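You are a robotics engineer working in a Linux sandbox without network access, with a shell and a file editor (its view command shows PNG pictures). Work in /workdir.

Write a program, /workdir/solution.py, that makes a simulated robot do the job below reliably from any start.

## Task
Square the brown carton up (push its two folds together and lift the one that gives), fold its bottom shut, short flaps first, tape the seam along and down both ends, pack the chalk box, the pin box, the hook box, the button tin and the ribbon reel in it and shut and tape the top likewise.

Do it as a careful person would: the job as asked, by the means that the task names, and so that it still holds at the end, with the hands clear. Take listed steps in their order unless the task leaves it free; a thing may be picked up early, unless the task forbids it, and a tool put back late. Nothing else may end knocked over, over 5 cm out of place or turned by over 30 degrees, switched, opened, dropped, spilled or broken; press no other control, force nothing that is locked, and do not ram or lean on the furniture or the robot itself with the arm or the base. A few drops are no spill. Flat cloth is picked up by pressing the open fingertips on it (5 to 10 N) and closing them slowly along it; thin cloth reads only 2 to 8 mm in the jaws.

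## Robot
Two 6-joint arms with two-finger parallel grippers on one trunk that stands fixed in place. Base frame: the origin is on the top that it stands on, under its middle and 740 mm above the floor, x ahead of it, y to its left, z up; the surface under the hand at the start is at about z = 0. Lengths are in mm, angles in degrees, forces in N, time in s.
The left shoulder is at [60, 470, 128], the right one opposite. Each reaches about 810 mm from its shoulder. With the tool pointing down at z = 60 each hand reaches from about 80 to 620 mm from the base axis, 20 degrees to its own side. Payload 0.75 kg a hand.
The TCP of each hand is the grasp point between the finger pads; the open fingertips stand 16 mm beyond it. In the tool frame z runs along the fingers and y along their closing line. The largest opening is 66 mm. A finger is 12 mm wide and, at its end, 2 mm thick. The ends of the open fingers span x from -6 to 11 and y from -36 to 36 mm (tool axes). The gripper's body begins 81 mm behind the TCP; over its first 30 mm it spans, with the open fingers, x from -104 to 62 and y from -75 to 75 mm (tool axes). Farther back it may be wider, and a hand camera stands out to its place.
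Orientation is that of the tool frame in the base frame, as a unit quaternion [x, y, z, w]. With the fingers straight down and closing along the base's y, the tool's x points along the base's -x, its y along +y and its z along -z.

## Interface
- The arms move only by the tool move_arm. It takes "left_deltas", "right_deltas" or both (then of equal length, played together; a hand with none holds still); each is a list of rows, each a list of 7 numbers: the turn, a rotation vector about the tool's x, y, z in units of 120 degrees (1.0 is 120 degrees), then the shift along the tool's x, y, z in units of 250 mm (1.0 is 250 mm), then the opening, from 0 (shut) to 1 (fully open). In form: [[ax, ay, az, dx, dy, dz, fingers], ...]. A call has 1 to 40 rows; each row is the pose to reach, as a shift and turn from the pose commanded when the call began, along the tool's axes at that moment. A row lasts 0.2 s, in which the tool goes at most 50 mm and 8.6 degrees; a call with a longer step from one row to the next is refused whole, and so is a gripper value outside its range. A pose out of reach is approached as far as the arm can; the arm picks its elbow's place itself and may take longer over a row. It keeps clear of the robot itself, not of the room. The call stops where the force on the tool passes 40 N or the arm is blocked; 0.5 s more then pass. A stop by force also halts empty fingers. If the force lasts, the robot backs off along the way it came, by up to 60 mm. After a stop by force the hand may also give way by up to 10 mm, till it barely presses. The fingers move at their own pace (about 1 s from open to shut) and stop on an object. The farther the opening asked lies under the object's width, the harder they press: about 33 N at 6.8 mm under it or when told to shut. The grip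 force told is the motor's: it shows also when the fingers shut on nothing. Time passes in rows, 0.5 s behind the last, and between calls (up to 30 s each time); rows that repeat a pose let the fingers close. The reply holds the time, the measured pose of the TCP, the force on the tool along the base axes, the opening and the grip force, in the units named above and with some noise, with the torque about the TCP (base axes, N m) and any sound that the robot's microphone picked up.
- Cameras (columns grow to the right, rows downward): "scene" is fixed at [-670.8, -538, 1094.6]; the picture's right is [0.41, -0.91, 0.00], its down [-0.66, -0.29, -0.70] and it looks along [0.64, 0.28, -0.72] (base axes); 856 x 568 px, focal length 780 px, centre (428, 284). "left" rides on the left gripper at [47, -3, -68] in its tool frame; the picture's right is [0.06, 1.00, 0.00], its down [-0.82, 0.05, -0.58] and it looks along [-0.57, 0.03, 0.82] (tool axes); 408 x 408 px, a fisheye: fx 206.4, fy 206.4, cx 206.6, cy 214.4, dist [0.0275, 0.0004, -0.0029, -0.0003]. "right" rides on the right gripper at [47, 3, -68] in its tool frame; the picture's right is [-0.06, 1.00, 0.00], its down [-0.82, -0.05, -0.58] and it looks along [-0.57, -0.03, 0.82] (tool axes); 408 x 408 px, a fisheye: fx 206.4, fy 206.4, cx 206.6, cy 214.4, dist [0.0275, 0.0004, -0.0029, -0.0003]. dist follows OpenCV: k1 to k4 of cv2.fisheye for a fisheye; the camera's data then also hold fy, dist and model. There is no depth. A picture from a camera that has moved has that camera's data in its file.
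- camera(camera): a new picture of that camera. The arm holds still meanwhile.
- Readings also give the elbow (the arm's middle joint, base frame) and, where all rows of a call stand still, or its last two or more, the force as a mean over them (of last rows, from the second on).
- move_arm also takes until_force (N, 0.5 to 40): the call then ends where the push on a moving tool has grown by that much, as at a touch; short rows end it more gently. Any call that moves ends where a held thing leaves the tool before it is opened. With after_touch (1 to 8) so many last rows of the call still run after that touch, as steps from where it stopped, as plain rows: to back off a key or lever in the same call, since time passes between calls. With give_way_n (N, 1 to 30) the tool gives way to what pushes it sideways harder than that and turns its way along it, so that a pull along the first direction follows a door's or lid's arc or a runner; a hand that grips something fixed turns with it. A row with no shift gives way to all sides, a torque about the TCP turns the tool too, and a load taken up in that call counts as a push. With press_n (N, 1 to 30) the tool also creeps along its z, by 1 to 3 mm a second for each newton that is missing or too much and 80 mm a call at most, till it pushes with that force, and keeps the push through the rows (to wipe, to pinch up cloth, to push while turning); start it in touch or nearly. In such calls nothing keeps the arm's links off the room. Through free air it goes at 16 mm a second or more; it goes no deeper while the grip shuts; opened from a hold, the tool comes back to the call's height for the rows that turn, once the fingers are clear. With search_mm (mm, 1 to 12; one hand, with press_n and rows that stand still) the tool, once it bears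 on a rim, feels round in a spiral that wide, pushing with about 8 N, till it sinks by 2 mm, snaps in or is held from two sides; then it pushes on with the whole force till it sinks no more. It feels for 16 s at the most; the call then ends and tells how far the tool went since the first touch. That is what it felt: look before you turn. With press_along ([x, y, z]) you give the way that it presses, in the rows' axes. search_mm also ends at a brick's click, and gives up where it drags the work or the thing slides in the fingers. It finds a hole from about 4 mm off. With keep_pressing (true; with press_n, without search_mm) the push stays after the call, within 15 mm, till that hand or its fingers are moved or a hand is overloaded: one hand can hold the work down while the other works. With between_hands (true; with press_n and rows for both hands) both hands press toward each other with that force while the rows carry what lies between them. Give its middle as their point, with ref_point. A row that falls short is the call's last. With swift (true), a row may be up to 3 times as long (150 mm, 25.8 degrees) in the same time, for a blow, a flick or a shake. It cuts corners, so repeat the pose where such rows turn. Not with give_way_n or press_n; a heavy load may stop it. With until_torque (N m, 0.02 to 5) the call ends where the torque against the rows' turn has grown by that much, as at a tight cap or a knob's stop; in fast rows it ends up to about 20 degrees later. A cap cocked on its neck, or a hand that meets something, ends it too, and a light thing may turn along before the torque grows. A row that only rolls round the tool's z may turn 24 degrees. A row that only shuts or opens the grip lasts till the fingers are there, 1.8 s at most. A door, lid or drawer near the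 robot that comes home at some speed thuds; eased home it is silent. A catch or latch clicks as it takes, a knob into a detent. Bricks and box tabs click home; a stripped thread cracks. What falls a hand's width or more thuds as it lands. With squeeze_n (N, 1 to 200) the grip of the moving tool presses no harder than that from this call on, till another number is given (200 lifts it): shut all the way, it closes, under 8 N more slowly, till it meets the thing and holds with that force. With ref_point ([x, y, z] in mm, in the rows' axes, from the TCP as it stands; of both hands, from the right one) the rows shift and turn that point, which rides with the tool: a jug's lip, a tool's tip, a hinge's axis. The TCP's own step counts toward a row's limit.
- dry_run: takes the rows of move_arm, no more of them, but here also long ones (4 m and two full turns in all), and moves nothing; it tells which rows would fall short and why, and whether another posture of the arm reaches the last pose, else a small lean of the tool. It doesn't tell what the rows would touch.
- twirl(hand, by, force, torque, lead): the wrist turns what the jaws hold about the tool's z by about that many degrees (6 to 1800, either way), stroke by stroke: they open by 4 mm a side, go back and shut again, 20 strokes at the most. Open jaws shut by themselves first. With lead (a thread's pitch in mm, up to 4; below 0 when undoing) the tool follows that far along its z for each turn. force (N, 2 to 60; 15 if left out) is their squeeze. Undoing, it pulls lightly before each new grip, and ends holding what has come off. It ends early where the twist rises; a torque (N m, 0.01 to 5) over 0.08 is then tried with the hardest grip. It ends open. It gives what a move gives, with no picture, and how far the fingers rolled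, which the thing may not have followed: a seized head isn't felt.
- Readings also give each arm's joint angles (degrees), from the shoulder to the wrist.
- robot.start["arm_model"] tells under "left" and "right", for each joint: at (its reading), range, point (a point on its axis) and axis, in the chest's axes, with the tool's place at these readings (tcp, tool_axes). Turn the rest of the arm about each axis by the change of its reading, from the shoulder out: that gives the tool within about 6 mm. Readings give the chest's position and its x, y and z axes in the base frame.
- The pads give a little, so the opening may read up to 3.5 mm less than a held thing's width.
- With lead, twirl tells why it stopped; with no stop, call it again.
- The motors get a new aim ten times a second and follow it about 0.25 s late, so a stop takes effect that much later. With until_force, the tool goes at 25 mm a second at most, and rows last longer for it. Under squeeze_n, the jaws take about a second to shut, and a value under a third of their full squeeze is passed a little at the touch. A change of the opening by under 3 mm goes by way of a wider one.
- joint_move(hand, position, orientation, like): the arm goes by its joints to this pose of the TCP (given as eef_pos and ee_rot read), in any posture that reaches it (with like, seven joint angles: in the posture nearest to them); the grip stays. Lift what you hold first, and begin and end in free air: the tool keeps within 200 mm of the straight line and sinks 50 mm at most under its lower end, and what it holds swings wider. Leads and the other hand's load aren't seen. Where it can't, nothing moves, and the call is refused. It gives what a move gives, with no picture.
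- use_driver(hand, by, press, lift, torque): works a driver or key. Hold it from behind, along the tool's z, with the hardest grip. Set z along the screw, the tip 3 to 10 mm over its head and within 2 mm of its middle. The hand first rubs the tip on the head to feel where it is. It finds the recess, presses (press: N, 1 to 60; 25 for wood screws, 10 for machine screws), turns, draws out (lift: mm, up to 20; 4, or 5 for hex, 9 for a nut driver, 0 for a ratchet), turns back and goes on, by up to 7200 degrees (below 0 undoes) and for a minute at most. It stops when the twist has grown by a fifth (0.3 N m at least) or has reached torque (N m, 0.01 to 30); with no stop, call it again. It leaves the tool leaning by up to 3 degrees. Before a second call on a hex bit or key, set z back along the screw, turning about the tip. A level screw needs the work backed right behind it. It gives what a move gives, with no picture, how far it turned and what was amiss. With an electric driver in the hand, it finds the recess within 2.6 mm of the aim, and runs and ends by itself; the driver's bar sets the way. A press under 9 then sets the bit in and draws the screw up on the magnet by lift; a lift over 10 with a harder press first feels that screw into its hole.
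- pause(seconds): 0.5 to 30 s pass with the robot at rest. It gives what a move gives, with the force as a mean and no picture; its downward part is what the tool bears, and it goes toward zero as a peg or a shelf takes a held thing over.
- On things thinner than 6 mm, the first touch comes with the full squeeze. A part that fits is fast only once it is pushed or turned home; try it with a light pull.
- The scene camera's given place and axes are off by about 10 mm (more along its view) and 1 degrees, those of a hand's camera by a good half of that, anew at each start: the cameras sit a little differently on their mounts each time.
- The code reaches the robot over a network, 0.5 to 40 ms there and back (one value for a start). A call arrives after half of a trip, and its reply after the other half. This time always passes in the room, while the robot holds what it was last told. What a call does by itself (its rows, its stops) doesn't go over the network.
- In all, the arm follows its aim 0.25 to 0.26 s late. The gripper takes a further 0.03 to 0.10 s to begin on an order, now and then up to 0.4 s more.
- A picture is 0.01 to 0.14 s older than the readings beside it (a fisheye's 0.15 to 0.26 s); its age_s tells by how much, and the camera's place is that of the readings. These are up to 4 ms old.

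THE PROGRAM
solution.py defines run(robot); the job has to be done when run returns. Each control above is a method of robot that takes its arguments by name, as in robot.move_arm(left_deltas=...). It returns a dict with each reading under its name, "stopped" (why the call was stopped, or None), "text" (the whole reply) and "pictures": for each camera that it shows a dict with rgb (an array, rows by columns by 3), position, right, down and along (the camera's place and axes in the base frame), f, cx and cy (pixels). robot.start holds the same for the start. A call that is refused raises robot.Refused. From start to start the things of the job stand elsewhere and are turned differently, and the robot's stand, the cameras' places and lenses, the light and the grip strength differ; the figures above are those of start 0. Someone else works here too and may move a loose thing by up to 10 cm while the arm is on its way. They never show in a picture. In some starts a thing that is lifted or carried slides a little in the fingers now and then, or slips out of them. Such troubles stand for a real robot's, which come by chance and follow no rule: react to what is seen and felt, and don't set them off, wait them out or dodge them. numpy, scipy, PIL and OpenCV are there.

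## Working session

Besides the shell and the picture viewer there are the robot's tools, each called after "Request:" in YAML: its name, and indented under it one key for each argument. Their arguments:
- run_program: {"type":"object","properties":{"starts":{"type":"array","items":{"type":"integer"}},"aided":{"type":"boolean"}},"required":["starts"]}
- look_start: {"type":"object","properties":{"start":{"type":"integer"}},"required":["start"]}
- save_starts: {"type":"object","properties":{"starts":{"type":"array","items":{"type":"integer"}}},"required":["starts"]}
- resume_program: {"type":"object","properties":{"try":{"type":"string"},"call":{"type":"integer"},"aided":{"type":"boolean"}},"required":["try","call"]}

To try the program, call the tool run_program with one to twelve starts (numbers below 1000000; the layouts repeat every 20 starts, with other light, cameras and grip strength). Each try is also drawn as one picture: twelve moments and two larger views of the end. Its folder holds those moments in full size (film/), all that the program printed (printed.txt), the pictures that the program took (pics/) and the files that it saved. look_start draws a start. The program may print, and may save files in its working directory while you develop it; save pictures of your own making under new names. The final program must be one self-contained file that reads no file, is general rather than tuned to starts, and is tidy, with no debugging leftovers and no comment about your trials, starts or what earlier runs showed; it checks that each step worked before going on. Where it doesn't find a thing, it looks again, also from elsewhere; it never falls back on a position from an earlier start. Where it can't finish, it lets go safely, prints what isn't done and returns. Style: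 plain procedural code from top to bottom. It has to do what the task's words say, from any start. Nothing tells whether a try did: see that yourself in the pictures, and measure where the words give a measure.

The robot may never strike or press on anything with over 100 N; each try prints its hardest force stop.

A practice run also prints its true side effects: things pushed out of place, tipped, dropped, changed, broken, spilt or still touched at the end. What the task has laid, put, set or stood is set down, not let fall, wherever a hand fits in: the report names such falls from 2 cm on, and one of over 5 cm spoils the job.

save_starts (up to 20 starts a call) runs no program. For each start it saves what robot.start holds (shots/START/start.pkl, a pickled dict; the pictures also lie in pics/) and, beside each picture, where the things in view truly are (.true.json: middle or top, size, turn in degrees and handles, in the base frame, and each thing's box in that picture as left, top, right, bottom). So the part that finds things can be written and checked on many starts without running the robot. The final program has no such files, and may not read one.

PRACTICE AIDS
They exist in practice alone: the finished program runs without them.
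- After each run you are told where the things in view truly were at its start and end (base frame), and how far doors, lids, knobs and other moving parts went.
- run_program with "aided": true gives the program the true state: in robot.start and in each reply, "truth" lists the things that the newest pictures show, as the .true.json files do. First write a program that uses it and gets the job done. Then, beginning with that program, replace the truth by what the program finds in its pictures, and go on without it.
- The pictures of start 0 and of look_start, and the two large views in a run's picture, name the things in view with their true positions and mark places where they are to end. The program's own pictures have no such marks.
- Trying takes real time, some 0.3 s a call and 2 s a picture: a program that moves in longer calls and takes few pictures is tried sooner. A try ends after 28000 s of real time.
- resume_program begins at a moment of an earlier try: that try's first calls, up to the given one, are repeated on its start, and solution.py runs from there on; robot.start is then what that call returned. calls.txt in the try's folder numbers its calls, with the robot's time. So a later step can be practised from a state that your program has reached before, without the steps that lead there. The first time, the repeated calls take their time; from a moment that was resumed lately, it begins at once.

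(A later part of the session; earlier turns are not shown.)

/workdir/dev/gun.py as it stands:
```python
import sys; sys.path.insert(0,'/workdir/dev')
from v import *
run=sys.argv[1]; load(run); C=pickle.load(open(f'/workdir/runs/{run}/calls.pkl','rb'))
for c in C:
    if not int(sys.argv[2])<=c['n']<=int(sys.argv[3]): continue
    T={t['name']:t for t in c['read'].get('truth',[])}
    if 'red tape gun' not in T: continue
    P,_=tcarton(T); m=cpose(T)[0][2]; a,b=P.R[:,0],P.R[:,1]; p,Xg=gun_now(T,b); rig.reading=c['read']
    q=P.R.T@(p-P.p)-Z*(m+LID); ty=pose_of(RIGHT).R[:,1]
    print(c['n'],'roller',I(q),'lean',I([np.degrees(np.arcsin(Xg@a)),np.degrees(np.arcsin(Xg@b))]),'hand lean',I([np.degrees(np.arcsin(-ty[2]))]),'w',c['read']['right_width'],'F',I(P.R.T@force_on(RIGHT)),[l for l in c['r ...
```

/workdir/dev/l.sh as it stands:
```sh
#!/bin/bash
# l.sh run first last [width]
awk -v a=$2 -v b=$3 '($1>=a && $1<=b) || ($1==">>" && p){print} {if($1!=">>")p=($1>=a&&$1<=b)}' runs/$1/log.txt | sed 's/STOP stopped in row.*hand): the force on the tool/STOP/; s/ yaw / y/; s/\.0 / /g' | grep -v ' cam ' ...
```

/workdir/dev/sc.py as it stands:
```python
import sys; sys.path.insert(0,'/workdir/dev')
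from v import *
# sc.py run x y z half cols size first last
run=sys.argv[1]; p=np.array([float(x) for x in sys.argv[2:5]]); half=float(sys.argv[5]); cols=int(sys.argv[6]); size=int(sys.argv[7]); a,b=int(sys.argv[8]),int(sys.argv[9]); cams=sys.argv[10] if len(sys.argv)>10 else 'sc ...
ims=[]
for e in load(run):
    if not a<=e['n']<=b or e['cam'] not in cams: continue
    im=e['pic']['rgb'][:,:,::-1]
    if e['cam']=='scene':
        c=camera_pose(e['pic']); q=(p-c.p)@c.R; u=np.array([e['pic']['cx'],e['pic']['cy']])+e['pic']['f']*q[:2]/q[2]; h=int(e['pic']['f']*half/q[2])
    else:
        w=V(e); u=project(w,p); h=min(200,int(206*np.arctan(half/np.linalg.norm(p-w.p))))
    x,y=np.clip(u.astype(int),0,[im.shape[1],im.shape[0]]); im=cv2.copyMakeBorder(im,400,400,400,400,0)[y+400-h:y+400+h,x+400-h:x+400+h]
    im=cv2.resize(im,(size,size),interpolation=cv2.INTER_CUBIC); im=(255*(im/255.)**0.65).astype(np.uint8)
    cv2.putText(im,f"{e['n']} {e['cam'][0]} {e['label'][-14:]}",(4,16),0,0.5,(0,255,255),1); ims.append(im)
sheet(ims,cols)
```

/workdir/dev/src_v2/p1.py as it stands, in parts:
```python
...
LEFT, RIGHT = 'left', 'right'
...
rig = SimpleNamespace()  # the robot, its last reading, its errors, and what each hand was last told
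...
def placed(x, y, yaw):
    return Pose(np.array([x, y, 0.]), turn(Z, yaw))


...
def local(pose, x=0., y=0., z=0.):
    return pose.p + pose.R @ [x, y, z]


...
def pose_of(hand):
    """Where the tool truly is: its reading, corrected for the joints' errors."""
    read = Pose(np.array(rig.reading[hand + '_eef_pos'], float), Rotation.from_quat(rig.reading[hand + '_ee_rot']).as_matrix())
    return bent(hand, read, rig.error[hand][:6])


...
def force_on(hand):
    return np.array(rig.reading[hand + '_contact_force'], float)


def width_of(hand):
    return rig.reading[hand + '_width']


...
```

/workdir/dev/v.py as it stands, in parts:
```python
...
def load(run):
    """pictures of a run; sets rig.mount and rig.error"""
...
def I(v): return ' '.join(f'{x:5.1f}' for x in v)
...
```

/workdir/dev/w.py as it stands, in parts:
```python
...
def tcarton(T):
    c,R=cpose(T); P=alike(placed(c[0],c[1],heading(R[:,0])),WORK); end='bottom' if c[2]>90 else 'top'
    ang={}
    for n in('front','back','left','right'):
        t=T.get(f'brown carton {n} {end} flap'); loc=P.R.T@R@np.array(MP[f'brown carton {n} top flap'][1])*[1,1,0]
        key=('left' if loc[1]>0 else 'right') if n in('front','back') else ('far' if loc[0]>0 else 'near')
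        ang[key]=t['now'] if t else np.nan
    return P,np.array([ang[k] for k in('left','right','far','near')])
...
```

Request:
resume_program:
  try: "062_start38"
  call: 246
  aided: true

```text
start 38: the program ran to its end; ended at 477 s after 41 calls; force stops 0; side effects: pk goods was pushed out of place; tape gun is still touched; picture: runs/064_start38/film.png
truly, at the start (base frame, mm): brown carton middle [186.0, -181.0, 2.0], turned -107.0 degrees; chalk box middle [356.0, 6.0, 26.0], turned 175.0 degrees; brown carton inside top [148.0, -169.0, 79.0], turned -107.0 degrees; pin box middle [178.0, 109.0, 23.0], turned -178.0 degrees; hook box middle [278.0, 107.0, 25.0], turned 178.0 degrees; button tin middle [170.0, 12.0, 26.0], turned 178.0 degrees; ribbon reel middle [262.0, 7.0, 26.0], turned 168.0 degrees; trimmings board middle [265.0, 57.0, 6.0], turned 178.0 degrees; brown carton left top flap middle [273.0, -170.0, 8.0], turned to 0.0 degrees (shut 90.0, open 0.0); brown carton left wall middle [196.0, -147.0, 8.0], turned to 2.0 degrees (shut 90.0, open 0.0); brown carton front top flap middle [266.0, -205.0, 2.0], turned to 0.0 degrees (shut 90.0, open 0.0); carton leaflet middle [502.0, -334.0, 133.0], turned -93.0 degrees; green t-shirt middle [633.0, 4.0, 29.0]; purple shorts middle [465.0, 284.0, 22.0]; brown carton back top flap middle [223.0, -349.0, 11.0], turned to 0.0 degrees (shut 90.0, open 0.0); brown carton left bottom flap middle [120.0, -124.0, 8.0], turned to 0.0 degrees (shut 90.0, open 0.0)
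truly, at the end (base frame, mm): brown carton middle [182.0, 51.0, 122.0], turned -165.0 degrees; chalk box middle [220.0, 209.0, 26.0], turned 171.0 degrees; brown carton inside top [202.0, -23.0, 161.0], turned -165.0 degrees; button tin middle [35.0, 227.0, 26.0], turned 175.0 degrees; ribbon reel middle [127.0, 216.0, 26.0], turned 164.0 degrees; red tape gun middle [22.0, -158.0, 354.0], turned 14.0 degrees; brown carton front bottom flap middle [192.0, 14.0, 167.0], turned to 90.3 degrees (shut 90.0, open 0.0); brown carton left bottom flap middle [276.0, -6.0, 163.0], turned to 90.1 degrees (shut 90.0, open 0.0); brown carton left wall middle [313.0, 6.0, 122.0], turned to 92.2 degrees (shut 90.0, open 0.0); brown carton back bottom flap middle [217.0, -59.0, 167.0], turned to 90.1 degrees (shut 90.0, open 0.0); brown carton right bottom flap middle [133.0, -40.0, 163.0], turned to 90.2 degrees (shut 90.0, open 0.0); brown carton front top flap middle [182.0, 51.0, 38.0], turned to -0.9 degrees (shut 90.0, open 0.0); brown carton back wall middle [227.0, -96.0, 122.0], turned to 87.8 degrees (shut 90.0, open 0.0); brown carton right wall middle [97.0, -51.0, 122.0], turned to 92.2 degrees (shut 90.0, open 0.0); brown carton right top flap middle [97.0, -51.0, 42.0], turned to 0.1 degrees (shut 90.0, open 0.0); trimmings board middle [133.0, 267.0, 6.0], turned 174.0 degrees
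truly, parts that move: brown carton left top flap turns from 90 (shut) to 0 (open) degrees: 0 at the start, 0 to 0 on the way, 0 at the end; brown carton left wall turns from 90 (shut) to 0 (open) degrees: 2 at the start, 2 to 92.3 on the way, 92.2 at the end; brown carton front top flap turns from 90 (shut) to 0 (open) degrees: 0 at the start, -7.1 to 0 on the way, -0.9 at the end; brown carton back top flap turns from 90 (shut) to 0 (open) degrees: 0 at the start, 0 to 0 on the way, 0 at the end; brown carton left bottom flap turns from 90 (shut) to 0 (open) degrees: 0 at the start, 0 to 90.1 on the way, 90.1 at the end; brown carton front bottom flap turns from 90 (shut) to 0 (open) degrees: 90.4 at the start, 90.3 to 90.4 on the way, 90.3 at the end; brown carton right bottom flap turns from 90 (shut) to 0 (open) degrees: 90.4 at the start, 90.2 to 90.4 on the way, 90.2 at the end; brown carton back bottom flap turns from 90 (shut) to 0 (open) degrees: 90.3 at the start, 90.1 to 90.3 on the way, 90.1 at the end
```

```bash
cd /workdir && python3 dev/gun.py 064_start38 246 300; python3 dev/sc.py 064_start38 95 -60 140 85 5 300 246 300
```

```text
248 roller -62.3  -1.3   8.5 lean  50.1   1.3 hand lean  45.4 w 22.6 F   0.7   1.1   2.9 ['heard: rip, rip, rip, rip, rip']
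249 roller -96.5  -6.7   9.6 lean  59.4  -0.4 hand lean  56.2 w 22.1 F   1.0   0.1   0.2 ['heard: rip']
250 roller -109.6  -4.9   9.7 lean  60.6   0.8 hand lean  57.6 w 22.0 F   1.2  -2.3  -1.3 ['heard: rip']
252 roller -132.7  -7.3  -8.1 lean  55.4   0.2 hand lean  55.3 w 21.7 F   1.1  -1.6  -4.5 []
254 roller -136.9  -5.9 -25.4 lean  54.3   0.1 hand lean  54.5 w 21.7 F  -0.2  -0.7  -2.6 []
256 roller -125.9  -2.6 -29.4 lean  54.3   0.0 hand lean  54.3 w 21.7 F  -2.9   3.2  -4.1 []
258 roller -124.2  -0.8 -28.9 lean  52.8   1.1 hand lean  53.2 w 21.7 F  -3.6   1.1  -4.3 []
260 roller -123.8  -0.5 -29.2 lean  50.9   1.1 hand lean  52.4 w 21.9 F  -5.2   0.9  -6.4 ['heard: rip']
262 roller -123.2   0.9 -29.1 lean  48.7   1.4 hand lean  51.7 w 22.1 F  -5.7   0.1  -6.9 []
264 roller -123.8  -0.5 -29.6 lean  45.9   0.4 hand lean  51.0 w 22.8 F  -6.9  -0.2  -6.8 []
266 roller -122.5  -2.3 -31.8 lean  45.8   0.0 hand lean  51.3 w 23.1 F  -6.5   2.1  -2.3 []
268 roller -125.3  -3.2 -41.1 lean  44.5   0.2 hand lean  51.1 w 22.9 F  -6.8   1.0  -1.5 []
270 roller -125.5  -4.1 -50.1 lean  44.5   0.2 hand lean  51.3 w 22.9 F  -6.6   0.3  -1.6 ['heard: rip']
272 roller -124.8  -4.2 -55.7 lean  40.9  -0.5 hand lean  47.2 w 22.9 F  -6.1   0.9  -5.2 ['heard: snap']
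274 roller -128.3  -2.9 -55.6 lean  36.2  -0.3 hand lean  43.0 w 22.9 F  -4.9   0.8  -5.3 []
276 roller -128.5  -2.8 -54.6 lean  32.3  -0.1 hand lean  38.8 w 23.0 F  -6.1   0.5  -4.6 []
278 roller -127.4  -8.4 -47.6 lean  35.7  -0.8 hand lean  41.5 w 23.0 F   0.9  -0.5  -3.5 []
280 roller -139.4 -11.7 -46.5 lean  38.2  -1.3 hand lean  41.9 w 22.4 F   0.7  -1.6  -5.1 []
282 roller -158.1 -11.7 -46.5 lean  38.2  -1.3 hand lean  42.0 w 22.3 F   1.9  -2.1  -6.3 []
284 roller -164.1 -76.3  39.5 lean  38.2  -1.4 hand lean  42.1 w 22.3 F  -0.6  -0.2  -6.2 []
286 roller -163.9 -83.4  40.0 lean  38.3  -0.8 hand lean  42.2 w 22.3 F   0.4   0.6  -6.0 []
```

View /tmp/s.png

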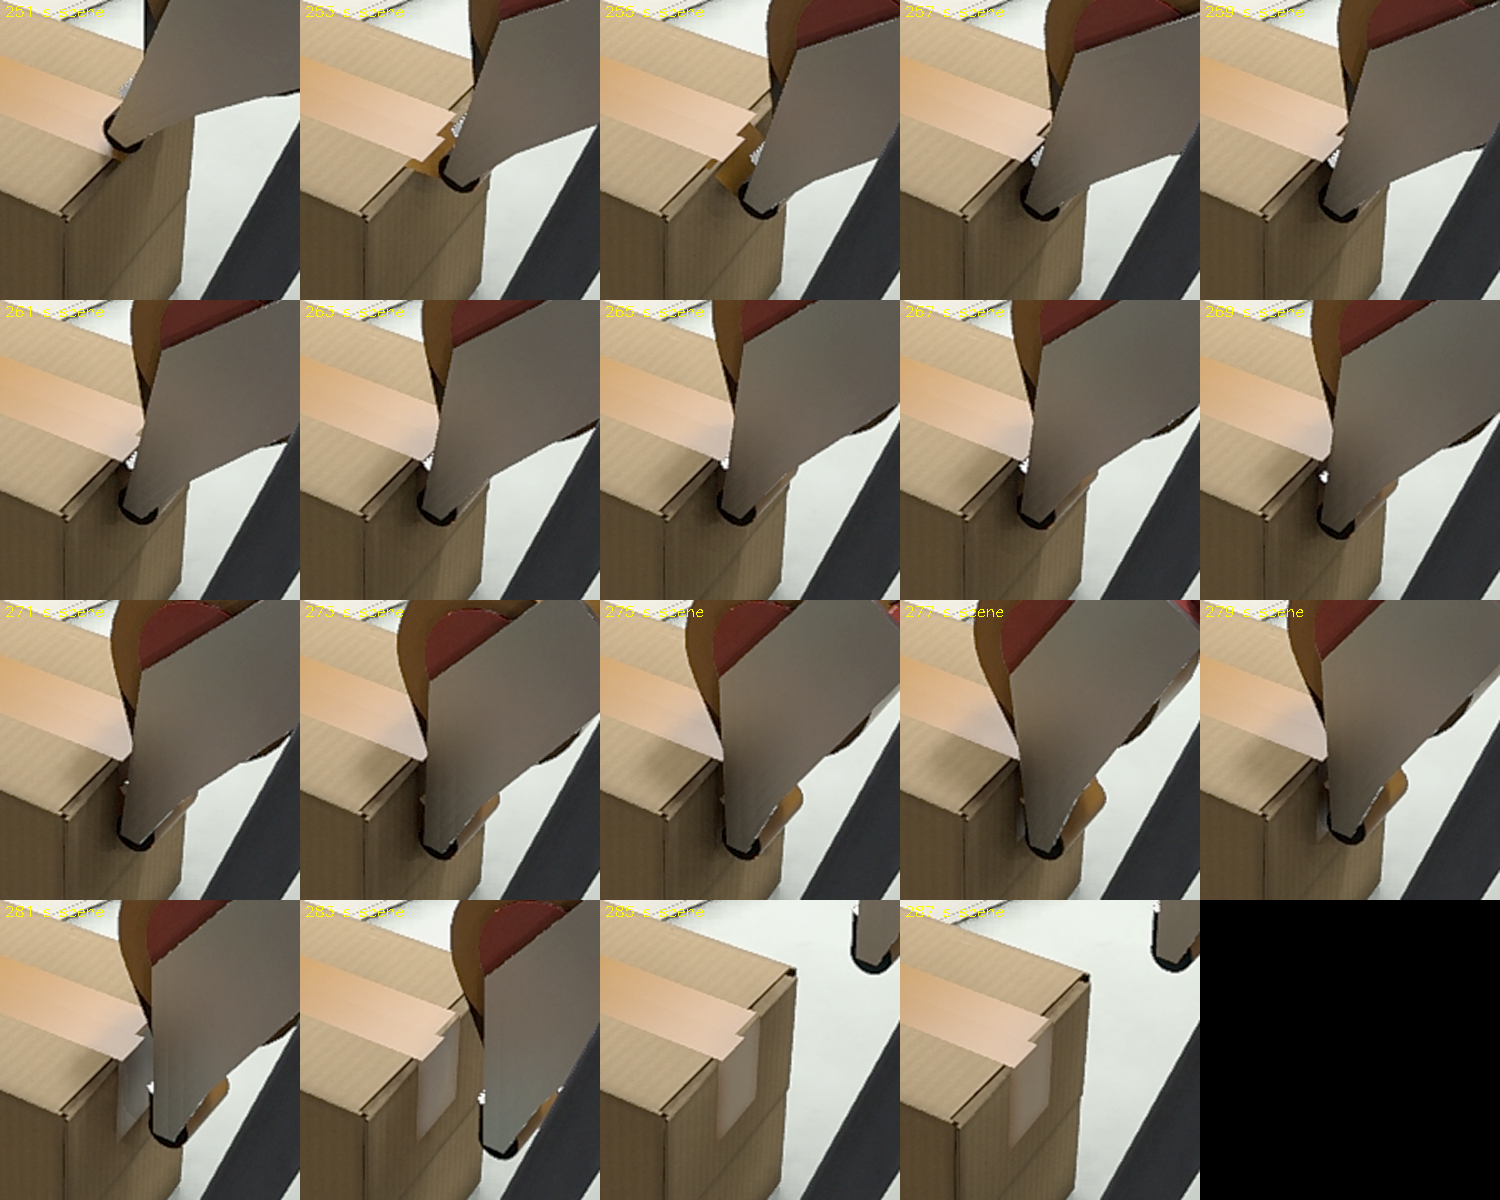

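```bash
cd /workdir
grep -n "hold_long_flaps\|fold_long_flaps\|tape_seam" runs/062_start22/log.txt | head -3; n=$(grep -m1 " fold_long_flaps t" runs/062_start22/log.txt | cut -d' ' -f1); dev/l.sh 062_start22 $n $((n+62)) 185 | awk 'NR<24 || /take_gun/==0 || NR%4==0'
```

```text
241:213 fold_long_flaps t351 r 246,-224,275 e 1,3,-2 F 2,1,1 w66 | c 200,-23,121 yaw 14 v 0,0,-100 bB=-26 fB=-21 lB=91 lW=87 rB=91  
242:214 fold_long_flaps t353 r 245,-218,166 e 2,1,5 F 0,0,1 w66 | c 200,-23,121 yaw 13 v 0,0,-100 bB=-26 fB=-21 lB=91 lW=87 rB=91  
243:215 fold_long_flaps t354 r 242,-219,160 e -1,1,-1 F 1,0,2 w66 | c 200,-23,121 yaw 13 v 0,0,-100 bB=-26 fB=-21 lB=91 lW=87 rB=91  
213 fold_long_flaps t351 r 246,-224,275 e 1,3,-2 F 2,1,1 w66 | c 200,-23,121 y14 v 0,0,-100 bB=-26 fB=-21 lB=91 lW=87 rB=91  
214 fold_long_flaps t353 r 245,-218,166 e 2,1,5 F 0,0,1 w66 | c 200,-23,121 y13 v 0,0,-100 bB=-26 fB=-21 lB=91 lW=87 rB=91  
215 fold_long_flaps t354 r 242,-219,160 e -1,1,-1 F 1,0,2 w66 | c 200,-23,121 y13 v 0,0,-100 bB=-26 fB=-21 lB=91 lW=87 rB=91  
216 fold_long_flaps t360 r 220,-89,158 e 11,-2,6 F 3,-4,11 w66 | c 206,-19,121 y15 v 0,0,-100 bB=90 fB=-20 lB=90 lW=92 rB=90  
217 fold_long_flaps t361 r 220,-89,158 e 11,-2,9 F 2,-8,13 w66 | c 206,-19,121 y15 v 0,0,-100 bB=90 fB=-20 lB=90 lW=92 rB=90  
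218 fold_long_flaps t364 l 177,71,218 e -1,-2,7 F 0,1,0 w40 | c 205,-16,121 y15 v 0,0,-100 bB=90 fB=-28 lB=90 lW=92 rB=90  
219 fold_long_flaps t365 l 172,92,269 e 0,-4,-8 F 1,-1,-2 w40 | c 205,-16,121 y15 v 0,0,-100 bB=90 fB=-28 lB=90 lW=92 rB=90  
220 fold_long_flaps t369 l 156,148,292 e 2,-5,0 F 2,-3,2 w66 | c 205,-16,121 y15 v 0,0,-100 bB=90 fB=-28 lB=90 lW=92 rB=90  
221 fold_long_flaps t370 l 157,145,182 e 1,-1,5 F 0,0,1 w66 | c 205,-16,121 y15 v 0,0,-100 bB=90 fB=-28 lB=90 lW=92 rB=90  
222 fold_long_flaps t371 l 156,146,176 e 0,-1,-1 F 1,0,1 w66 | c 204,-16,121 y15 v 0,0,-100 bB=90 fB=-28 lB=90 lW=92 rB=90  
223 fold_long_flaps t377 l 190,19,186 e 1,-2,9 F -2,6,13 w66 | c 205,-17,121 y15 v 0,0,-100 bB=90 fB=90 lB=90 lW=92 rB=90  
224 fold_long_flaps t383 l 190,19,186 e 1,-2,9 F -1,4,13 w66 | r 218,-87,158 e 10,0,9 F 2,-4,12 w66 | c 205,-17,121 y15 v 0,0,-100 bB=90 fB=90 lB=90 lW=92 rB=90  
225 fold_long_flaps t385 l 174,70,252 e -1,-4,-8 F 1,-3,0 w66 | c 204,-16,121 y15 v 0,0,-100 bB=90 fB=52 lB=90 lW=92 rB=90  
>> 213-226 fold_long_flaps t385 c 204,-16,121 y15 v 0,0,-100 bB=90 fB=52 lB=90 lW=92 rB=90
227 see_carton t387 l 203,125,397 e 0,1,-4 F -1,1,-3 w66 | c 204,-16,121 y15 v 0,0,-100 bB=90 fB=52 lB=90 lW=92 rB=90  
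>>   228 see carton err 3,0,0 m0.88 pics 1 val -3,58,83,92,90 true 2 52 90 90 90
229 hold_long_flaps t390 l 107,14,272 e -3,0,-5 F 0,4,-2 w50 | c 204,-16,121 y15 v 0,0,-100 bB=90 fB=52 lB=90 lW=92 rB=90  
230 hold_long_flaps t391 l 110,1,250 e -4,0,-1 F -1,0,1 w50 | c 204,-16,121 y15 v 0,0,-100 bB=90 fB=52 lB=90 lW=92 rB=90  
231 hold_long_flaps t392 l 115,1,249 e 1,0,-2 F 0,2,0 w50 | c 204,-16,121 y15 v 0,0,-100 bB=90 fB=52 lB=90 lW=92 rB=90  
232 hold_long_flaps t396 l 123,-36,185 e -1,-1,17 F -4,5,22 w51 | c 204,-16,121 y15 v 0,0,-100 bB=90 fB=90 lB=90 lW=92 rB=90  
233 hold_long_flaps t398 r 241,-213,247 e -2,-1,-12 F 0,0,-2 w66 | in 202,-20,161 y-166 bB=89 fB=90 lB=90 rB=90  
>> 229-234 hold_long_flaps t398 c 205,-19,121 y15 v 0,0,-100 bB=89 fB=90 lB=90 lW=92 rB=90
235 see_carton t401 r 205,-159,395 e 0,1,-6 F -2,-2,-2 w66 | c 205,-19,121 y15 v 0,0,-100 bB=89 fB=90 lB=90 lW=92 rB=90  
>>   236 see carton err 6,4,0 m0.73 pics 1 val 0,90,89,92,92 true 0 90 89 90 90
237 see_gun t407 r 147,-678,262 e -3,2,-8 F 1,-2,2 w66 | in 202,-20,161 y-166 bB=89 fB=90 lB=90 rB=90  
>>   no truth tape gun m0.87 KeyError('red tape gun')
240 take_gun dry right hand would fall short: row 1 (row 1: the arm would meet the robot's body; short by 37 mm and 0 degrees; no clear posture reaches the last pose from here; it does 
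241 drag t418 r 209,-612,133 e -6,5,-6 F -1,1,-1 w50 | in 202,-20,161 y-166 bB=89 fB=90 lB=90 rB=90  
242 drag t419 r 212,-616,88 e -2,1,-2 F 0,0,0 w50 | in 202,-20,161 y-166 bB=89 fB=90 lB=90 rB=90  
243 drag t420 r 213,-615,87 e -2,2,-3 F -1,1,1 w50 | in 202,-20,161 y-166 bB=89 fB=90 lB=90 rB=90  
244 drag t422 r 213,-616,70 e -1,1,26 F -1,-1,7 w50 | in 203,-21,161 y-166 bB=88 fB=90 lB=90 rB=90 STOP changed 
245 drag t422 r 213,-616,70 e -1,1,2 F -2,3,8 w50 | in 203,-21,161 y-166 bB=88 fB=90 lB=90 rB=90  
246 drag t423 r 213,-616,70 e -1,1,3 F -4,2,13 w50 | in 203,-21,161 y-166 bB=88 fB=89 lB=90 rB=90  
247 drag t424 r 214,-631,70 e -1,6,4 F -2,6,12 w50 | in 203,-21,161 y-166 bB=87 fB=89 lB=90 rB=90  
248 drag t425 r 215,-635,70 e 0,6,4 F -3,6,17 w50 | in 203,-21,161 y-166 bB=87 fB=89 lB=90 rB=90  
249 drag t425 r 215,-636,70 e 1,6,3 F -1,6,12 w50 | in 203,-21,161 y-166 bB=87 fB=89 lB=90 rB=90  
250 drag t427 r 213,-634,135 e -2,2,-5 F 0,0,-1 w50 | in 203,-21,161 y-166 bB=86 fB=88 lB=90 rB=90  
251 see_gun t429 r 182,-660,265 e 2,1,-5 F 0,0,-2 w66 | c 205,-20,122 y15 v 0,0,-100 bB=86 fB=88 lB=90 lW=92 rB=90  
>>   no truth tape gun m0.90 KeyError('red tape gun')
256 take_gun t436 r 134,-659,69 e 1,0,0 F -1,-1,2 w58 | in 203,-21,161 y-166 bB=85 fB=87 lB=90 rB=90  
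260 take_gun t443 r 133,-656,171 e 0,3,-8 F 0,-1,-6 w22 | in 203,-21,161 y-166 bB=84 fB=86 lB=90 rB=90  
>>   261 grip m0.76 val 0,1 roller 142,35,113 err 6,-1,0 roller err 6,-1,0
262 tape_seam t445 r 133,-658,290 e -1,1,-9 F 1,1,-5 w22 | in 203,-21,161 y-166 bB=84 fB=86 lB=90 rB=90  
263 tape_seam t454 r 273,-287,445 e 10,0,-12 F 2,0,-2 w22 | in 203,-21,161 y-166 bB=83 fB=86 lB=90 rB=90  
264 tape_seam t455 r 220,-244,483 e 11,1,-11 F 1,1,-2 w22 | in 203,-21,161 y-166 bB=83 fB=85 lB=90 rB=90  
265 tape_seam t459 r 357,22,287 e 7,-1,-22 F -3,-4,-6 w22 | c 205,-20,121 y15 v 0,0,-100 bB=83 fB=85 lB=90 lW=92 rB=90  
266 tape_seam t460 r 355,25,295 e 4,2,-14 F 1,0,-5 w22 | c 205,-20,121 y15 v 0,0,-100 bB=83 fB=85 lB=90 lW=92 rB=90  
>>   267 grip m0.67 val 10,3 roller 120,33,136 err 3,0,5 roller err 2,1,6
268 tape_seam t469 r 262,-16,359 e 32,-8,16 F 11,5,7 w24 | in 188,-28,161 y-169 bB=83 fB=85 lB=90 rB=90  heard: rip
269 tape_seam t470 r 240,-19,355 e 29,-6,13 F 10,6,7 w26 | in 181,-32,161 y-170 bB=83 fB=85 lB=90 rB=90  
270 tape_seam t475 l 180,45,220 e 1,-2,22 F 1,0,2 w30 | c 168,-34,121 y10 v 0,0,-100 bB=53 fB=73 lB=90 lW=92 rB=90  
271 tape_seam t476 l 182,47,200 e 2,0,1 F 0,0,2 w30 | c 168,-34,121 y10 v 0,0,-100 bB=53 fB=73 lB=90 lW=92 rB=90  
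272 tape_seam t478 l 184,42,185 e 4,-5,23 F 0,5,19 w30 | c 168,-37,121 y10 v 0,0,-100 bB=53 fB=88 lB=90 lW=92 rB=90  
273 tape_seam t486 r -20,-77,303 e -1,-2,3 F 1,0,-1 w22 | c 168,-37,121 y10 v 0,0,-100 bB=46 fB=90 lB=90 lW=92 rB=90  heard: snap
>>   274 grip m0.63 val 12,5 roller 123,21,142 err 2,-3,4 roller err 2,-3,4
275 tape_seam t489 r -31,-81,301 e 2,-3,-1 F 2,-2,-2 w22 | c 168,-38,121 y9 v 0,0,-100 bB=46 fB=90 lB=90 lW=92 rB=90  
```

```bash
cd /workdir && python3 - <<'E'
import sys; sys.path.insert(0,'dev')
from v import *
for run,a,b in (('062_start22',232,269),('062_start27',226,248),('062_start33',0,999)):
    load(run); C=pickle.load(open(f'runs/{run}/calls.pkl','rb'))
    if b==999:
        a=[c['n'] for c in C if c['label']=='hold_long_flaps'][-2]; b=a+34
    print(run)
    for c in [c for c in C if a<=c['n']<=b][::2]:
        rig.reading=c['read']; T={t['name']:t for t in c['read'].get('truth',[])}
        P=pose_of(LEFT); box=placed(205,-19,15)
        try: box=tcarton(T)[0]
        except Exception: pass
        tips=[box.R.T@(local(P,0,s*width_of(LEFT)/2,16)-box.p) for s in (-1,1)]
        print(c['n'],round(c['read']['time_s']),I(tips[0]),'|',I(tips[1]),'F',I(force_on(LEFT)),'w',width_of(LEFT),[T.get(f'brown carton {n} bottom flap',{}).get('now') for n in('front','back','left','right')])
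E
```

```text
062_start22
232 396 -87.4 -24.6 171.8 | -65.0  21.2 171.1 F  -3.9   4.7  22.0 w 51.0 [90.4, 90.3, 90.4, 90.2]
235 401 -86.6 -23.3 172.3 | -64.5  21.2 171.1 F  -1.5   0.3  19.6 w 49.7 [90.3, 88.8, 90.4, 90.2]
239 413 -86.8 -23.2 172.4 | -64.5  21.2 171.1 F  -1.8   1.1  19.5 w 49.7 [90.3, 88.7, 90.4, 90.2]
242 419 -86.8 -23.3 172.5 | -64.3  21.2 171.2 F  -1.9   1.9  18.6 w 49.8 [90.3, 88.7, 90.4, 90.2]
244 422 -87.2 -23.5 173.4 | -64.8  21.2 172.0 F  -0.7   0.9   5.3 w 50.0 [89.9, 88.0, 90.4, 90.1]
246 423 -87.2 -23.5 173.9 | -64.8  21.1 172.5 F  -0.4   0.8   5.3 w 49.9 [89.4, 87.5, 90.4, 90.1]
248 425 -87.1 -23.4 174.3 | -64.9  21.2 172.9 F  -0.4  -0.5   4.3 w 49.9 [89.0, 87.0, 90.4, 90.1]
250 427 -87.2 -23.8 174.9 | -64.7  21.1 173.4 F   0.1  -0.4   5.7 w 50.2 [88.5, 86.5, 90.4, 90.1]
253 433 -87.6 -23.8 176.0 | -65.2  21.0 174.4 F  -0.3  -0.6   5.2 w 50.2 [87.3, 85.2, 90.4, 90.1]
256 436 -87.6 -24.0 176.3 | -65.1  21.2 174.7 F  -0.2  -0.9   4.7 w 50.5 [87.0, 85.0, 90.4, 90.1]
258 438 -87.6 -24.0 176.6 | -65.1  21.2 174.9 F   0.0   0.3   4.7 w 50.5 [86.8, 84.7, 90.4, 90.1]
260 443 -87.5 -24.2 177.2 | -65.0  21.0 175.4 F  -0.6  -0.5   5.7 w 50.5 [86.3, 84.2, 90.3, 90.1]
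263 454 -87.4 -23.9 178.0 | -64.8  21.5 176.1 F  -0.5  -0.1   4.9 w 50.8 [85.5, 83.3, 90.3, 90.1]
265 459 -87.2 -24.1 178.3 | -64.7  21.5 176.4 F   0.5  -0.4   4.9 w 50.8 [85.2, 83.0, 90.3, 90.1]
268 469 -81.9 -23.7 178.5 | -61.2  21.8 176.4 F  -2.3  -0.8   5.1 w 50.1 [85.3, 82.9, 90.3, 90.1]
062_start27
226 386 -93.6 -25.6 172.8 | -70.2  20.0 172.2 F  -3.6   6.4  21.2 w 51.2 [90.3, 90.3, 90.3, 90.2]
229 391 -92.6 -23.5 173.3 | -69.8  20.3 172.2 F  -1.3   0.2  19.3 w 49.4 [90.3, 89.4, 90.3, 90.2]
233 403 -92.8 -23.2 173.3 | -69.8  20.5 172.2 F  -1.6   0.8  18.6 w 49.4 [90.3, 89.4, 90.3, 90.2]
236 405 -92.9 -23.3 173.3 | -69.9  20.4 172.2 F  -1.9   0.7  18.7 w 49.4 [90.3, 89.4, 90.3, 90.2]
238 407 -92.9 -23.4 173.3 | -69.8  20.4 172.2 F  -1.6   1.5  19.3 w 49.5 [90.3, 89.4, 90.3, 90.2]
240 412 -92.9 -23.4 173.4 | -69.8  20.4 172.3 F  -1.7   0.4  18.8 w 49.5 [90.3, 89.4, 90.3, 90.2]
243 422 -92.8 -23.5 173.4 | -69.7  20.2 172.3 F  -1.1   0.1  18.8 w 49.5 [90.3, 89.3, 90.3, 90.2]
245 428 -92.5 -23.6 173.4 | -69.6  20.2 172.3 F  -1.9  -0.2  18.5 w 49.5 [90.3, 89.3, 90.3, 90.2]
248 438 -92.6 -23.7 173.3 | -69.5  20.0 172.2 F  -1.9  -0.4  19.1 w 49.5 [90.3, 90.4, 90.3, 90.5]
062_start33
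252 445 -88.0 -23.4 173.2 | -65.6  22.9 172.4 F  -3.5   5.9  21.8 w 51.4 [90.4, 90.4, 91.5, 90.9]
255 451 -87.7 -21.8 173.9 | -65.7  22.7 172.7 F  -1.6   1.3  19.6 w 49.7 [90.4, 89.4, 91.5, 91.0]
259 464 -87.7 -22.2 174.0 | -65.5  22.7 172.7 F  -1.6   0.6  19.3 w 50.1 [90.4, 89.4, 91.5, 91.0]
262 469 -87.8 -22.3 174.0 | -65.5  22.6 172.7 F  -1.7   1.8  19.4 w 50.1 [90.4, 89.3, 91.5, 91.0]
264 471 -87.6 -22.0 175.2 | -65.3  22.7 173.9 F  -0.8  -0.1   5.5 w 50.0 [89.6, 88.3, 91.5, 89.7]
266 473 -87.5 -22.1 175.7 | -65.2  22.7 174.2 F  -0.7  -0.5   6.4 w 50.0 [89.2, 87.9, 91.5, 89.7]
268 474 -87.4 -22.1 176.0 | -65.0  22.8 174.5 F  -0.8  -0.5   6.7 w 50.2 [88.8, 87.4, 91.5, 89.6]
270 477 -87.5 -22.4 176.6 | -64.9  22.5 175.1 F  -0.7   0.2   6.0 w 50.3 [88.4, 87.1, 91.5, 89.6]
273 483 -87.5 -22.5 177.4 | -65.2  22.4 175.7 F  -0.3  -0.1   5.6 w 50.2 [87.4, 86.0, 91.5, 89.6]
276 485 -87.5 -22.6 177.7 | -65.0  22.3 175.9 F  -0.8  -2.2   5.4 w 50.2 [87.2, 85.8, 91.5, 89.6]
278 487 -87.4 -22.6 177.9 | -65.1  22.3 176.1 F  -0.5  -0.6   5.1 w 50.2 [87.0, 85.5, 91.5, 89.6]
280 492 -87.6 -22.6 178.6 | -65.0  22.8 176.7 F   0.1  -1.6   4.8 w 50.8 [86.5, 85.1, 91.5, 89.5]
283 503 -87.5 -22.4 180.0 | -65.0  23.1 178.1 F   1.6   1.7   4.4 w 50.8 [84.8, 83.5, 91.5, 89.5]
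285 508 -87.5 -22.4 180.3 | -65.0  23.1 178.4 F   0.2   1.2   4.3 w 50.8 [84.5, 83.2, 91.5, 89.5]
```

```bash
cd /workdir
dev/l.sh 062_start25 40 58 120; echo; dev/l.sh 062_start20 40 54 120; echo; grep -h "open_sleeve t" runs/062_start22/log.txt | head -9 | cut -c1-190; echo;  grep -h "open_sleeve t" runs/062_start38/log.txt | head -9 | cut -c1-190; echo; grep -h "overbend t\|push_past\|see carton" runs/062_start33/log.txt | head -24 | cut -c1-170
```

```text
40 drag t70 l 273,3,97 e 1,2,-1 F 0,0,1 w62 | B 270,4 -178 in 83,-274,79 y-66 lW=2  
41 drag t71 l 274,3,47 e 2,1,-1 F 0,0,2 w62 | B 270,4 -178 in 83,-274,79 y-66 lW=2  
42 drag t72 l 272,2,43 e 0,1,-5 F 1,-1,0 w62 | B 270,4 -178 in 83,-274,79 y-66 lW=2  
43 drag t74 l 272,2,28 e 0,0,25 F 0,0,-1 w62 | B 270,4 -178 in 83,-274,79 y-66 lW=2 STOP changed  
44 drag t75 l 272,2,28 e 0,1,12 F -2,6,12 w62 | B 270,4 -178 in 83,-274,79 y-66 lW=2  
45 drag t75 l 273,-1,28 e 1,-3,19 F -1,5,19 w62 | B 271,1 -178 in 83,-274,79 y-66 lW=2  
46 drag t76 l 265,15,29 e 5,-10,18 F 3,-7,15 w62 | B 264,16 -178 in 83,-274,79 y-66 lW=2  
47 drag t78 l 254,41,29 e 9,-11,23 F 3,-6,17 w62 | B 253,39 -179 in 83,-274,79 y-66 lW=2  
48 drag t78 l 241,64,29 e 10,-12,23 F 4,-6,18 w61 | B 239,61 179 in 83,-274,79 y-66 lW=2  
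49 drag t79 l 227,86,29 e 10,-13,23 F 4,-7,20 w61 | B 226,83 178 in 83,-274,79 y-66 lW=2  
50 drag t80 l 214,109,29 e 9,-14,21 F 3,-7,21 w62 | B 213,105 177 in 83,-274,79 y-66 lW=2  
51 drag t81 l 200,136,28 e 8,-14,18 F 4,-8,18 w62 | B 198,131 176 in 83,-274,79 y-66 lW=2  
52 drag t82 l 186,161,28 e 8,-15,19 F 4,-8,20 w61 | B 184,156 175 in 83,-274,79 y-66 lW=2  
53 drag t83 l 172,186,29 e 8,-16,18 F 5,-9,22 w61 | B 170,182 175 in 83,-274,79 y-66 lW=2  
54 drag t84 l 157,214,28 e 7,-16,16 F 4,-9,21 w61 | B 155,211 175 in 83,-274,79 y-66 lW=2  
55 drag t85 l 144,239,29 e 6,-16,15 F 4,-10,24 w61 | B 142,236 174 in 83,-274,79 y-66   
56 drag t86 l 130,264,29 e 7,-18,14 F 5,-12,28 w61 | B 128,261 174 in 83,-274,79 y-66   
57 drag t87 l 130,265,29 e 6,-18,11 F 0,1,4 w62 | B 128,262 174 in 83,-274,79 y-66  STOP passed i 
>> ^^^^^^^^^^^^^

40 drag t74 l 212,-22,103 e 0,0,5 F -1,1,0 w62 | B 207,-8 100 in 117,-301,79 y-89 lW=2  
41 drag t75 l 214,-22,57 e 2,0,9 F 0,-1,1 w62 | B 207,-8 100 in 117,-301,79 y-89 lW=2  
42 drag t76 l 213,-21,44 e 1,1,-4 F -1,3,0 w62 | B 207,-8 100 in 117,-301,79 y-89 lW=2  
43 drag t78 l 214,-23,28 e 1,-1,25 F 0,-1,2 w62 | B 207,-8 100 in 117,-301,79 y-89 lW=2 STOP changed  
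44 drag t78 l 214,-23,28 e 2,-2,12 F 0,0,13 w62 | B 207,-8 100 in 117,-301,79 y-89 lW=2  
45 drag t79 l 214,-24,28 e 1,-2,19 F 1,0,18 w63 | B 207,-8 100 in 117,-301,79 y-89 lW=2  
46 drag t80 l 209,-6,29 e -2,-10,20 F 3,-9,15 w60 | B 203,8 100 in 117,-301,79 y-89 lW=2  
47 drag t81 l 208,20,29 e -5,-14,24 F 1,-9,18 w60 | B 202,34 100 in 117,-301,79 y-89 lW=2  
48 drag t82 l 210,48,30 e -6,-16,24 F 0,-10,22 w60 | B 203,61 100 in 117,-301,79 y-89 lW=2  
49 drag t83 l 213,76,30 e -5,-14,20 F 0,-8,18 w60 | B 206,89 100 in 117,-301,79 y-89 lW=2  
50 drag t84 l 214,100,29 e -3,-14,19 F 0,-8,17 w60 | B 206,114 100 in 117,-301,79 y-89 lW=2  
51 drag t85 l 214,131,30 e -2,-13,20 F 2,-8,17 w60 | B 206,144 100 in 117,-301,79 y-89 lW=2  
52 drag t86 l 212,155,30 e -1,-17,21 F 2,-10,24 w59 | B 204,167 99 in 117,-301,79 y-89 lW=2  
53 drag t86 l 212,156,30 e 0,-47,18 F -1,2,-1 w59 | B 204,169 99 in 117,-301,79 y-89 lW=2 STOP passed i 
>> ^^^^^^^^^^^^^

94 open_sleeve t146 l 236,82,113 e -3,5,1 F -2,1,1 w0 | r 20,-283,115 e 0,-1,-1 F -1,2,0 w0 | in 143,-30,79 yaw -122.0 lW=2  
95 open_sleeve t147 l 238,77,43 e -1,0,6 F 2,0,1 w0 | r 20,-284,43 e 0,-1,2 F -1,0,1 w0 | in 143,-30,79 yaw -122.0 lW=2  
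96 open_sleeve t148 l 237,79,33 e -2,2,-4 F -1,2,0 w0 | r 20,-284,40 e 0,-1,-1 F 0,-1,1 w0 | in 143,-30,79 yaw -122.0 lW=2  
97 open_sleeve t150 l 239,76,12 e 0,-1,20 F 1,-2,2 w0 | in 143,-30,79 yaw -122.0 lW=2 STOP stopped in row 7 (left hand): the force on the tool changed  
98 open_sleeve t152 r 20,-282,18 e -1,1,22 F 0,1,6 w0 | in 143,-30,79 yaw -122.0 lW=2 STOP stopped in row 7 (right hand): the force on the tool passed  
99 open_sleeve t153 l 239,75,13 e 0,-2,5 F 0,1,1 w0 | r 21,-285,25 e 0,-3,-1 F -1,-1,-2 w0 | in 143,-30,79 yaw -122.0 lW=2  
100 open_sleeve t154 r 20,-283,26 e 0,-1,0 F 1,-2,0 w0 | in 143,-30,79 yaw -122.0 lW=2  
120 open_sleeve t173 l 251,79,12 e 5,6,4 F -1,10,8 w0 | r 61,-207,126 e -9,-3,0 F -4,-8,3 w0 | in 159,-10,80 yaw -124.0 lW=45  
121 open_sleeve t175 l 251,79,12 e 5,6,4 F -1,10,8 w0 | r 80,-179,153 e -6,-1,3 F -2,-7,5 w0 | in 158,-10,81 yaw -124.0 lW=62  

82 open_sleeve t129 l 235,84,114 e -3,4,2 F -2,2,0 w0 | r 26,-285,114 e -1,-1,-2 F -1,2,0 w0 | in 146,-25,79 yaw -121.0 lW=2  
83 open_sleeve t130 l 236,79,44 e -1,-1,7 F 0,0,1 w0 | r 27,-286,41 e -1,-1,0 F -1,0,2 w0 | in 146,-25,79 yaw -121.0 lW=2  
84 open_sleeve t131 l 235,82,35 e -2,2,-2 F -1,2,1 w0 | r 28,-286,40 e 0,-1,-1 F 1,-1,1 w0 | in 146,-25,79 yaw -121.0 lW=2  
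85 open_sleeve t133 l 236,81,13 e -1,0,21 F 1,-3,3 w0 | in 146,-25,79 yaw -121.0 lW=2 STOP stopped in row 7 (left hand): the force on the tool changed  
86 open_sleeve t135 r 28,-283,17 e 1,1,21 F 0,1,1 w0 | in 146,-25,79 yaw -121.0 lW=2 STOP stopped in row 7 (right hand): the force on the tool passed  
87 open_sleeve t136 l 236,81,13 e -1,1,4 F -2,4,3 w0 | r 28,-287,21 e 1,-3,-3 F 0,1,-2 w0 | in 146,-25,79 yaw -121.0 lW=2  
88 open_sleeve t136 r 27,-285,25 e -1,-1,0 F 0,1,-2 w0 | in 146,-25,79 yaw -121.0 lW=2  
108 open_sleeve t155 l 249,84,13 e 5,6,4 F -2,11,9 w0 | r 69,-205,125 e -8,-2,0 F -6,-7,3 w0 | in 161,-4,80 yaw -123.0 lW=45  
109 open_sleeve t157 l 249,84,13 e 5,6,4 F -2,12,7 w0 | r 86,-177,150 e -6,-2,2 F -2,-5,2 w0 | in 161,-5,81 yaw -123.0 lW=61  

>>   60 see carton err -1,2,1 m0.70 pics 1 val 2 true 2
>>   75 see carton err 1,4,0 m0.70 pics 1 val 2 true 2
>>   95 see carton err 1,4,0 m0.68 pics 1 val 2 true 2
126 overbend t177 r 129,-108,168 e -10,0,16 F -5,-11,17 w0 | c 194,-29,81 yaw 56 v 83,-55,0 lW=93  
127 overbend t179 l 297,173,170 e -2,2,-9 F 0,0,-2 w0 | c 195,-26,78 yaw 56 v 83,-55,0 lW=94  
128 overbend t181 r 160,-62,156 e -2,6,19 F 1,4,18 w0 | in 159,-9,78 yaw -124.0 lW=114  
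129 overbend t182 r 165,-57,141 e -31,-48,66 F 2,4,1 w0 | in 149,-28,79 yaw -124.0 lW=126 STOP stopped in row 4 (right hand): the force on the tool changed 
130 overbend t208 l 297,173,170 e -2,2,-8 F 0,0,0 w0 | r 165,-58,144 e -1,-1,3 F 0,1,0 w0 | in 151,-25,79 yaw -124.0 lW=124  
131 overbend t213 r 94,-183,177 e 1,-1,3 F 1,3,1 w0 | c 159,-91,78 yaw 56 v 83,-55,1 lW=81  
132 overbend t214 r 83,-204,251 e 1,-4,-3 F 0,-1,-3 w0 | c 159,-92,78 yaw 57 v 84,-55,0 lW=81  
>> 126-133 overbend t214 c 159,-92,78 yaw 57 v 84,-55,0 lW=81
>>   135 see carton err 32,69,0 m0.54 pics 1 val 49 true 81 BAD
136 push_past_pole t228 l 254,62,99 e -4,5,-7 F -1,1,1 w66 | c 160,-90,76 yaw 57 v 84,-55,0 lW=81  
137 push_past_pole t229 l 246,42,45 e -1,1,-2 F 1,-1,1 w66 | c 160,-90,76 yaw 57 v 84,-55,0 lW=81  
138 push_past_pole t230 l 245,43,44 e -1,2,-3 F -2,1,1 w66 | c 160,-90,76 yaw 57 v 84,-55,0 lW=81  
139 push_past_pole t233 l 183,-52,41 e -1,3,-6 F -2,3,1 w66 | in 87,-130,79 yaw -124.0 lW=68  
140 push_past_pole t235 l 243,174,150 e -1,-2,-6 F 2,-1,0 w66 | in 87,-130,79 yaw -124.0 lW=68  
142 push_past_pole/see_sleeve cam right in 87,-130,79 yaw -124.0 lW=68
>>   142 see carton err 3,13,0 m0.76 pics 1 val 65 true 68 BAD
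143 scenepush_past_pole cam scene in 87,-130,79 yaw -124.0 lW=68
>> 136-143 push_past_pole t237 in 87,-130,79 yaw -124.0 lW=68
>>   172 see carton err 981,-5,5 m0.00 pics 12 val 0,0,0,0,0 true -17 1 -1 0 0 BAD
>>   184 see carton err 5,1,0 m0.72 pics 2 val 0,-35,-25,2,0 true -0 -35 -30 0 0
>>   212 see carton err 3,2,2 m0.77 pics 2 val 4,-33,-29,92,95 true -3 -35 -30 94 93
```

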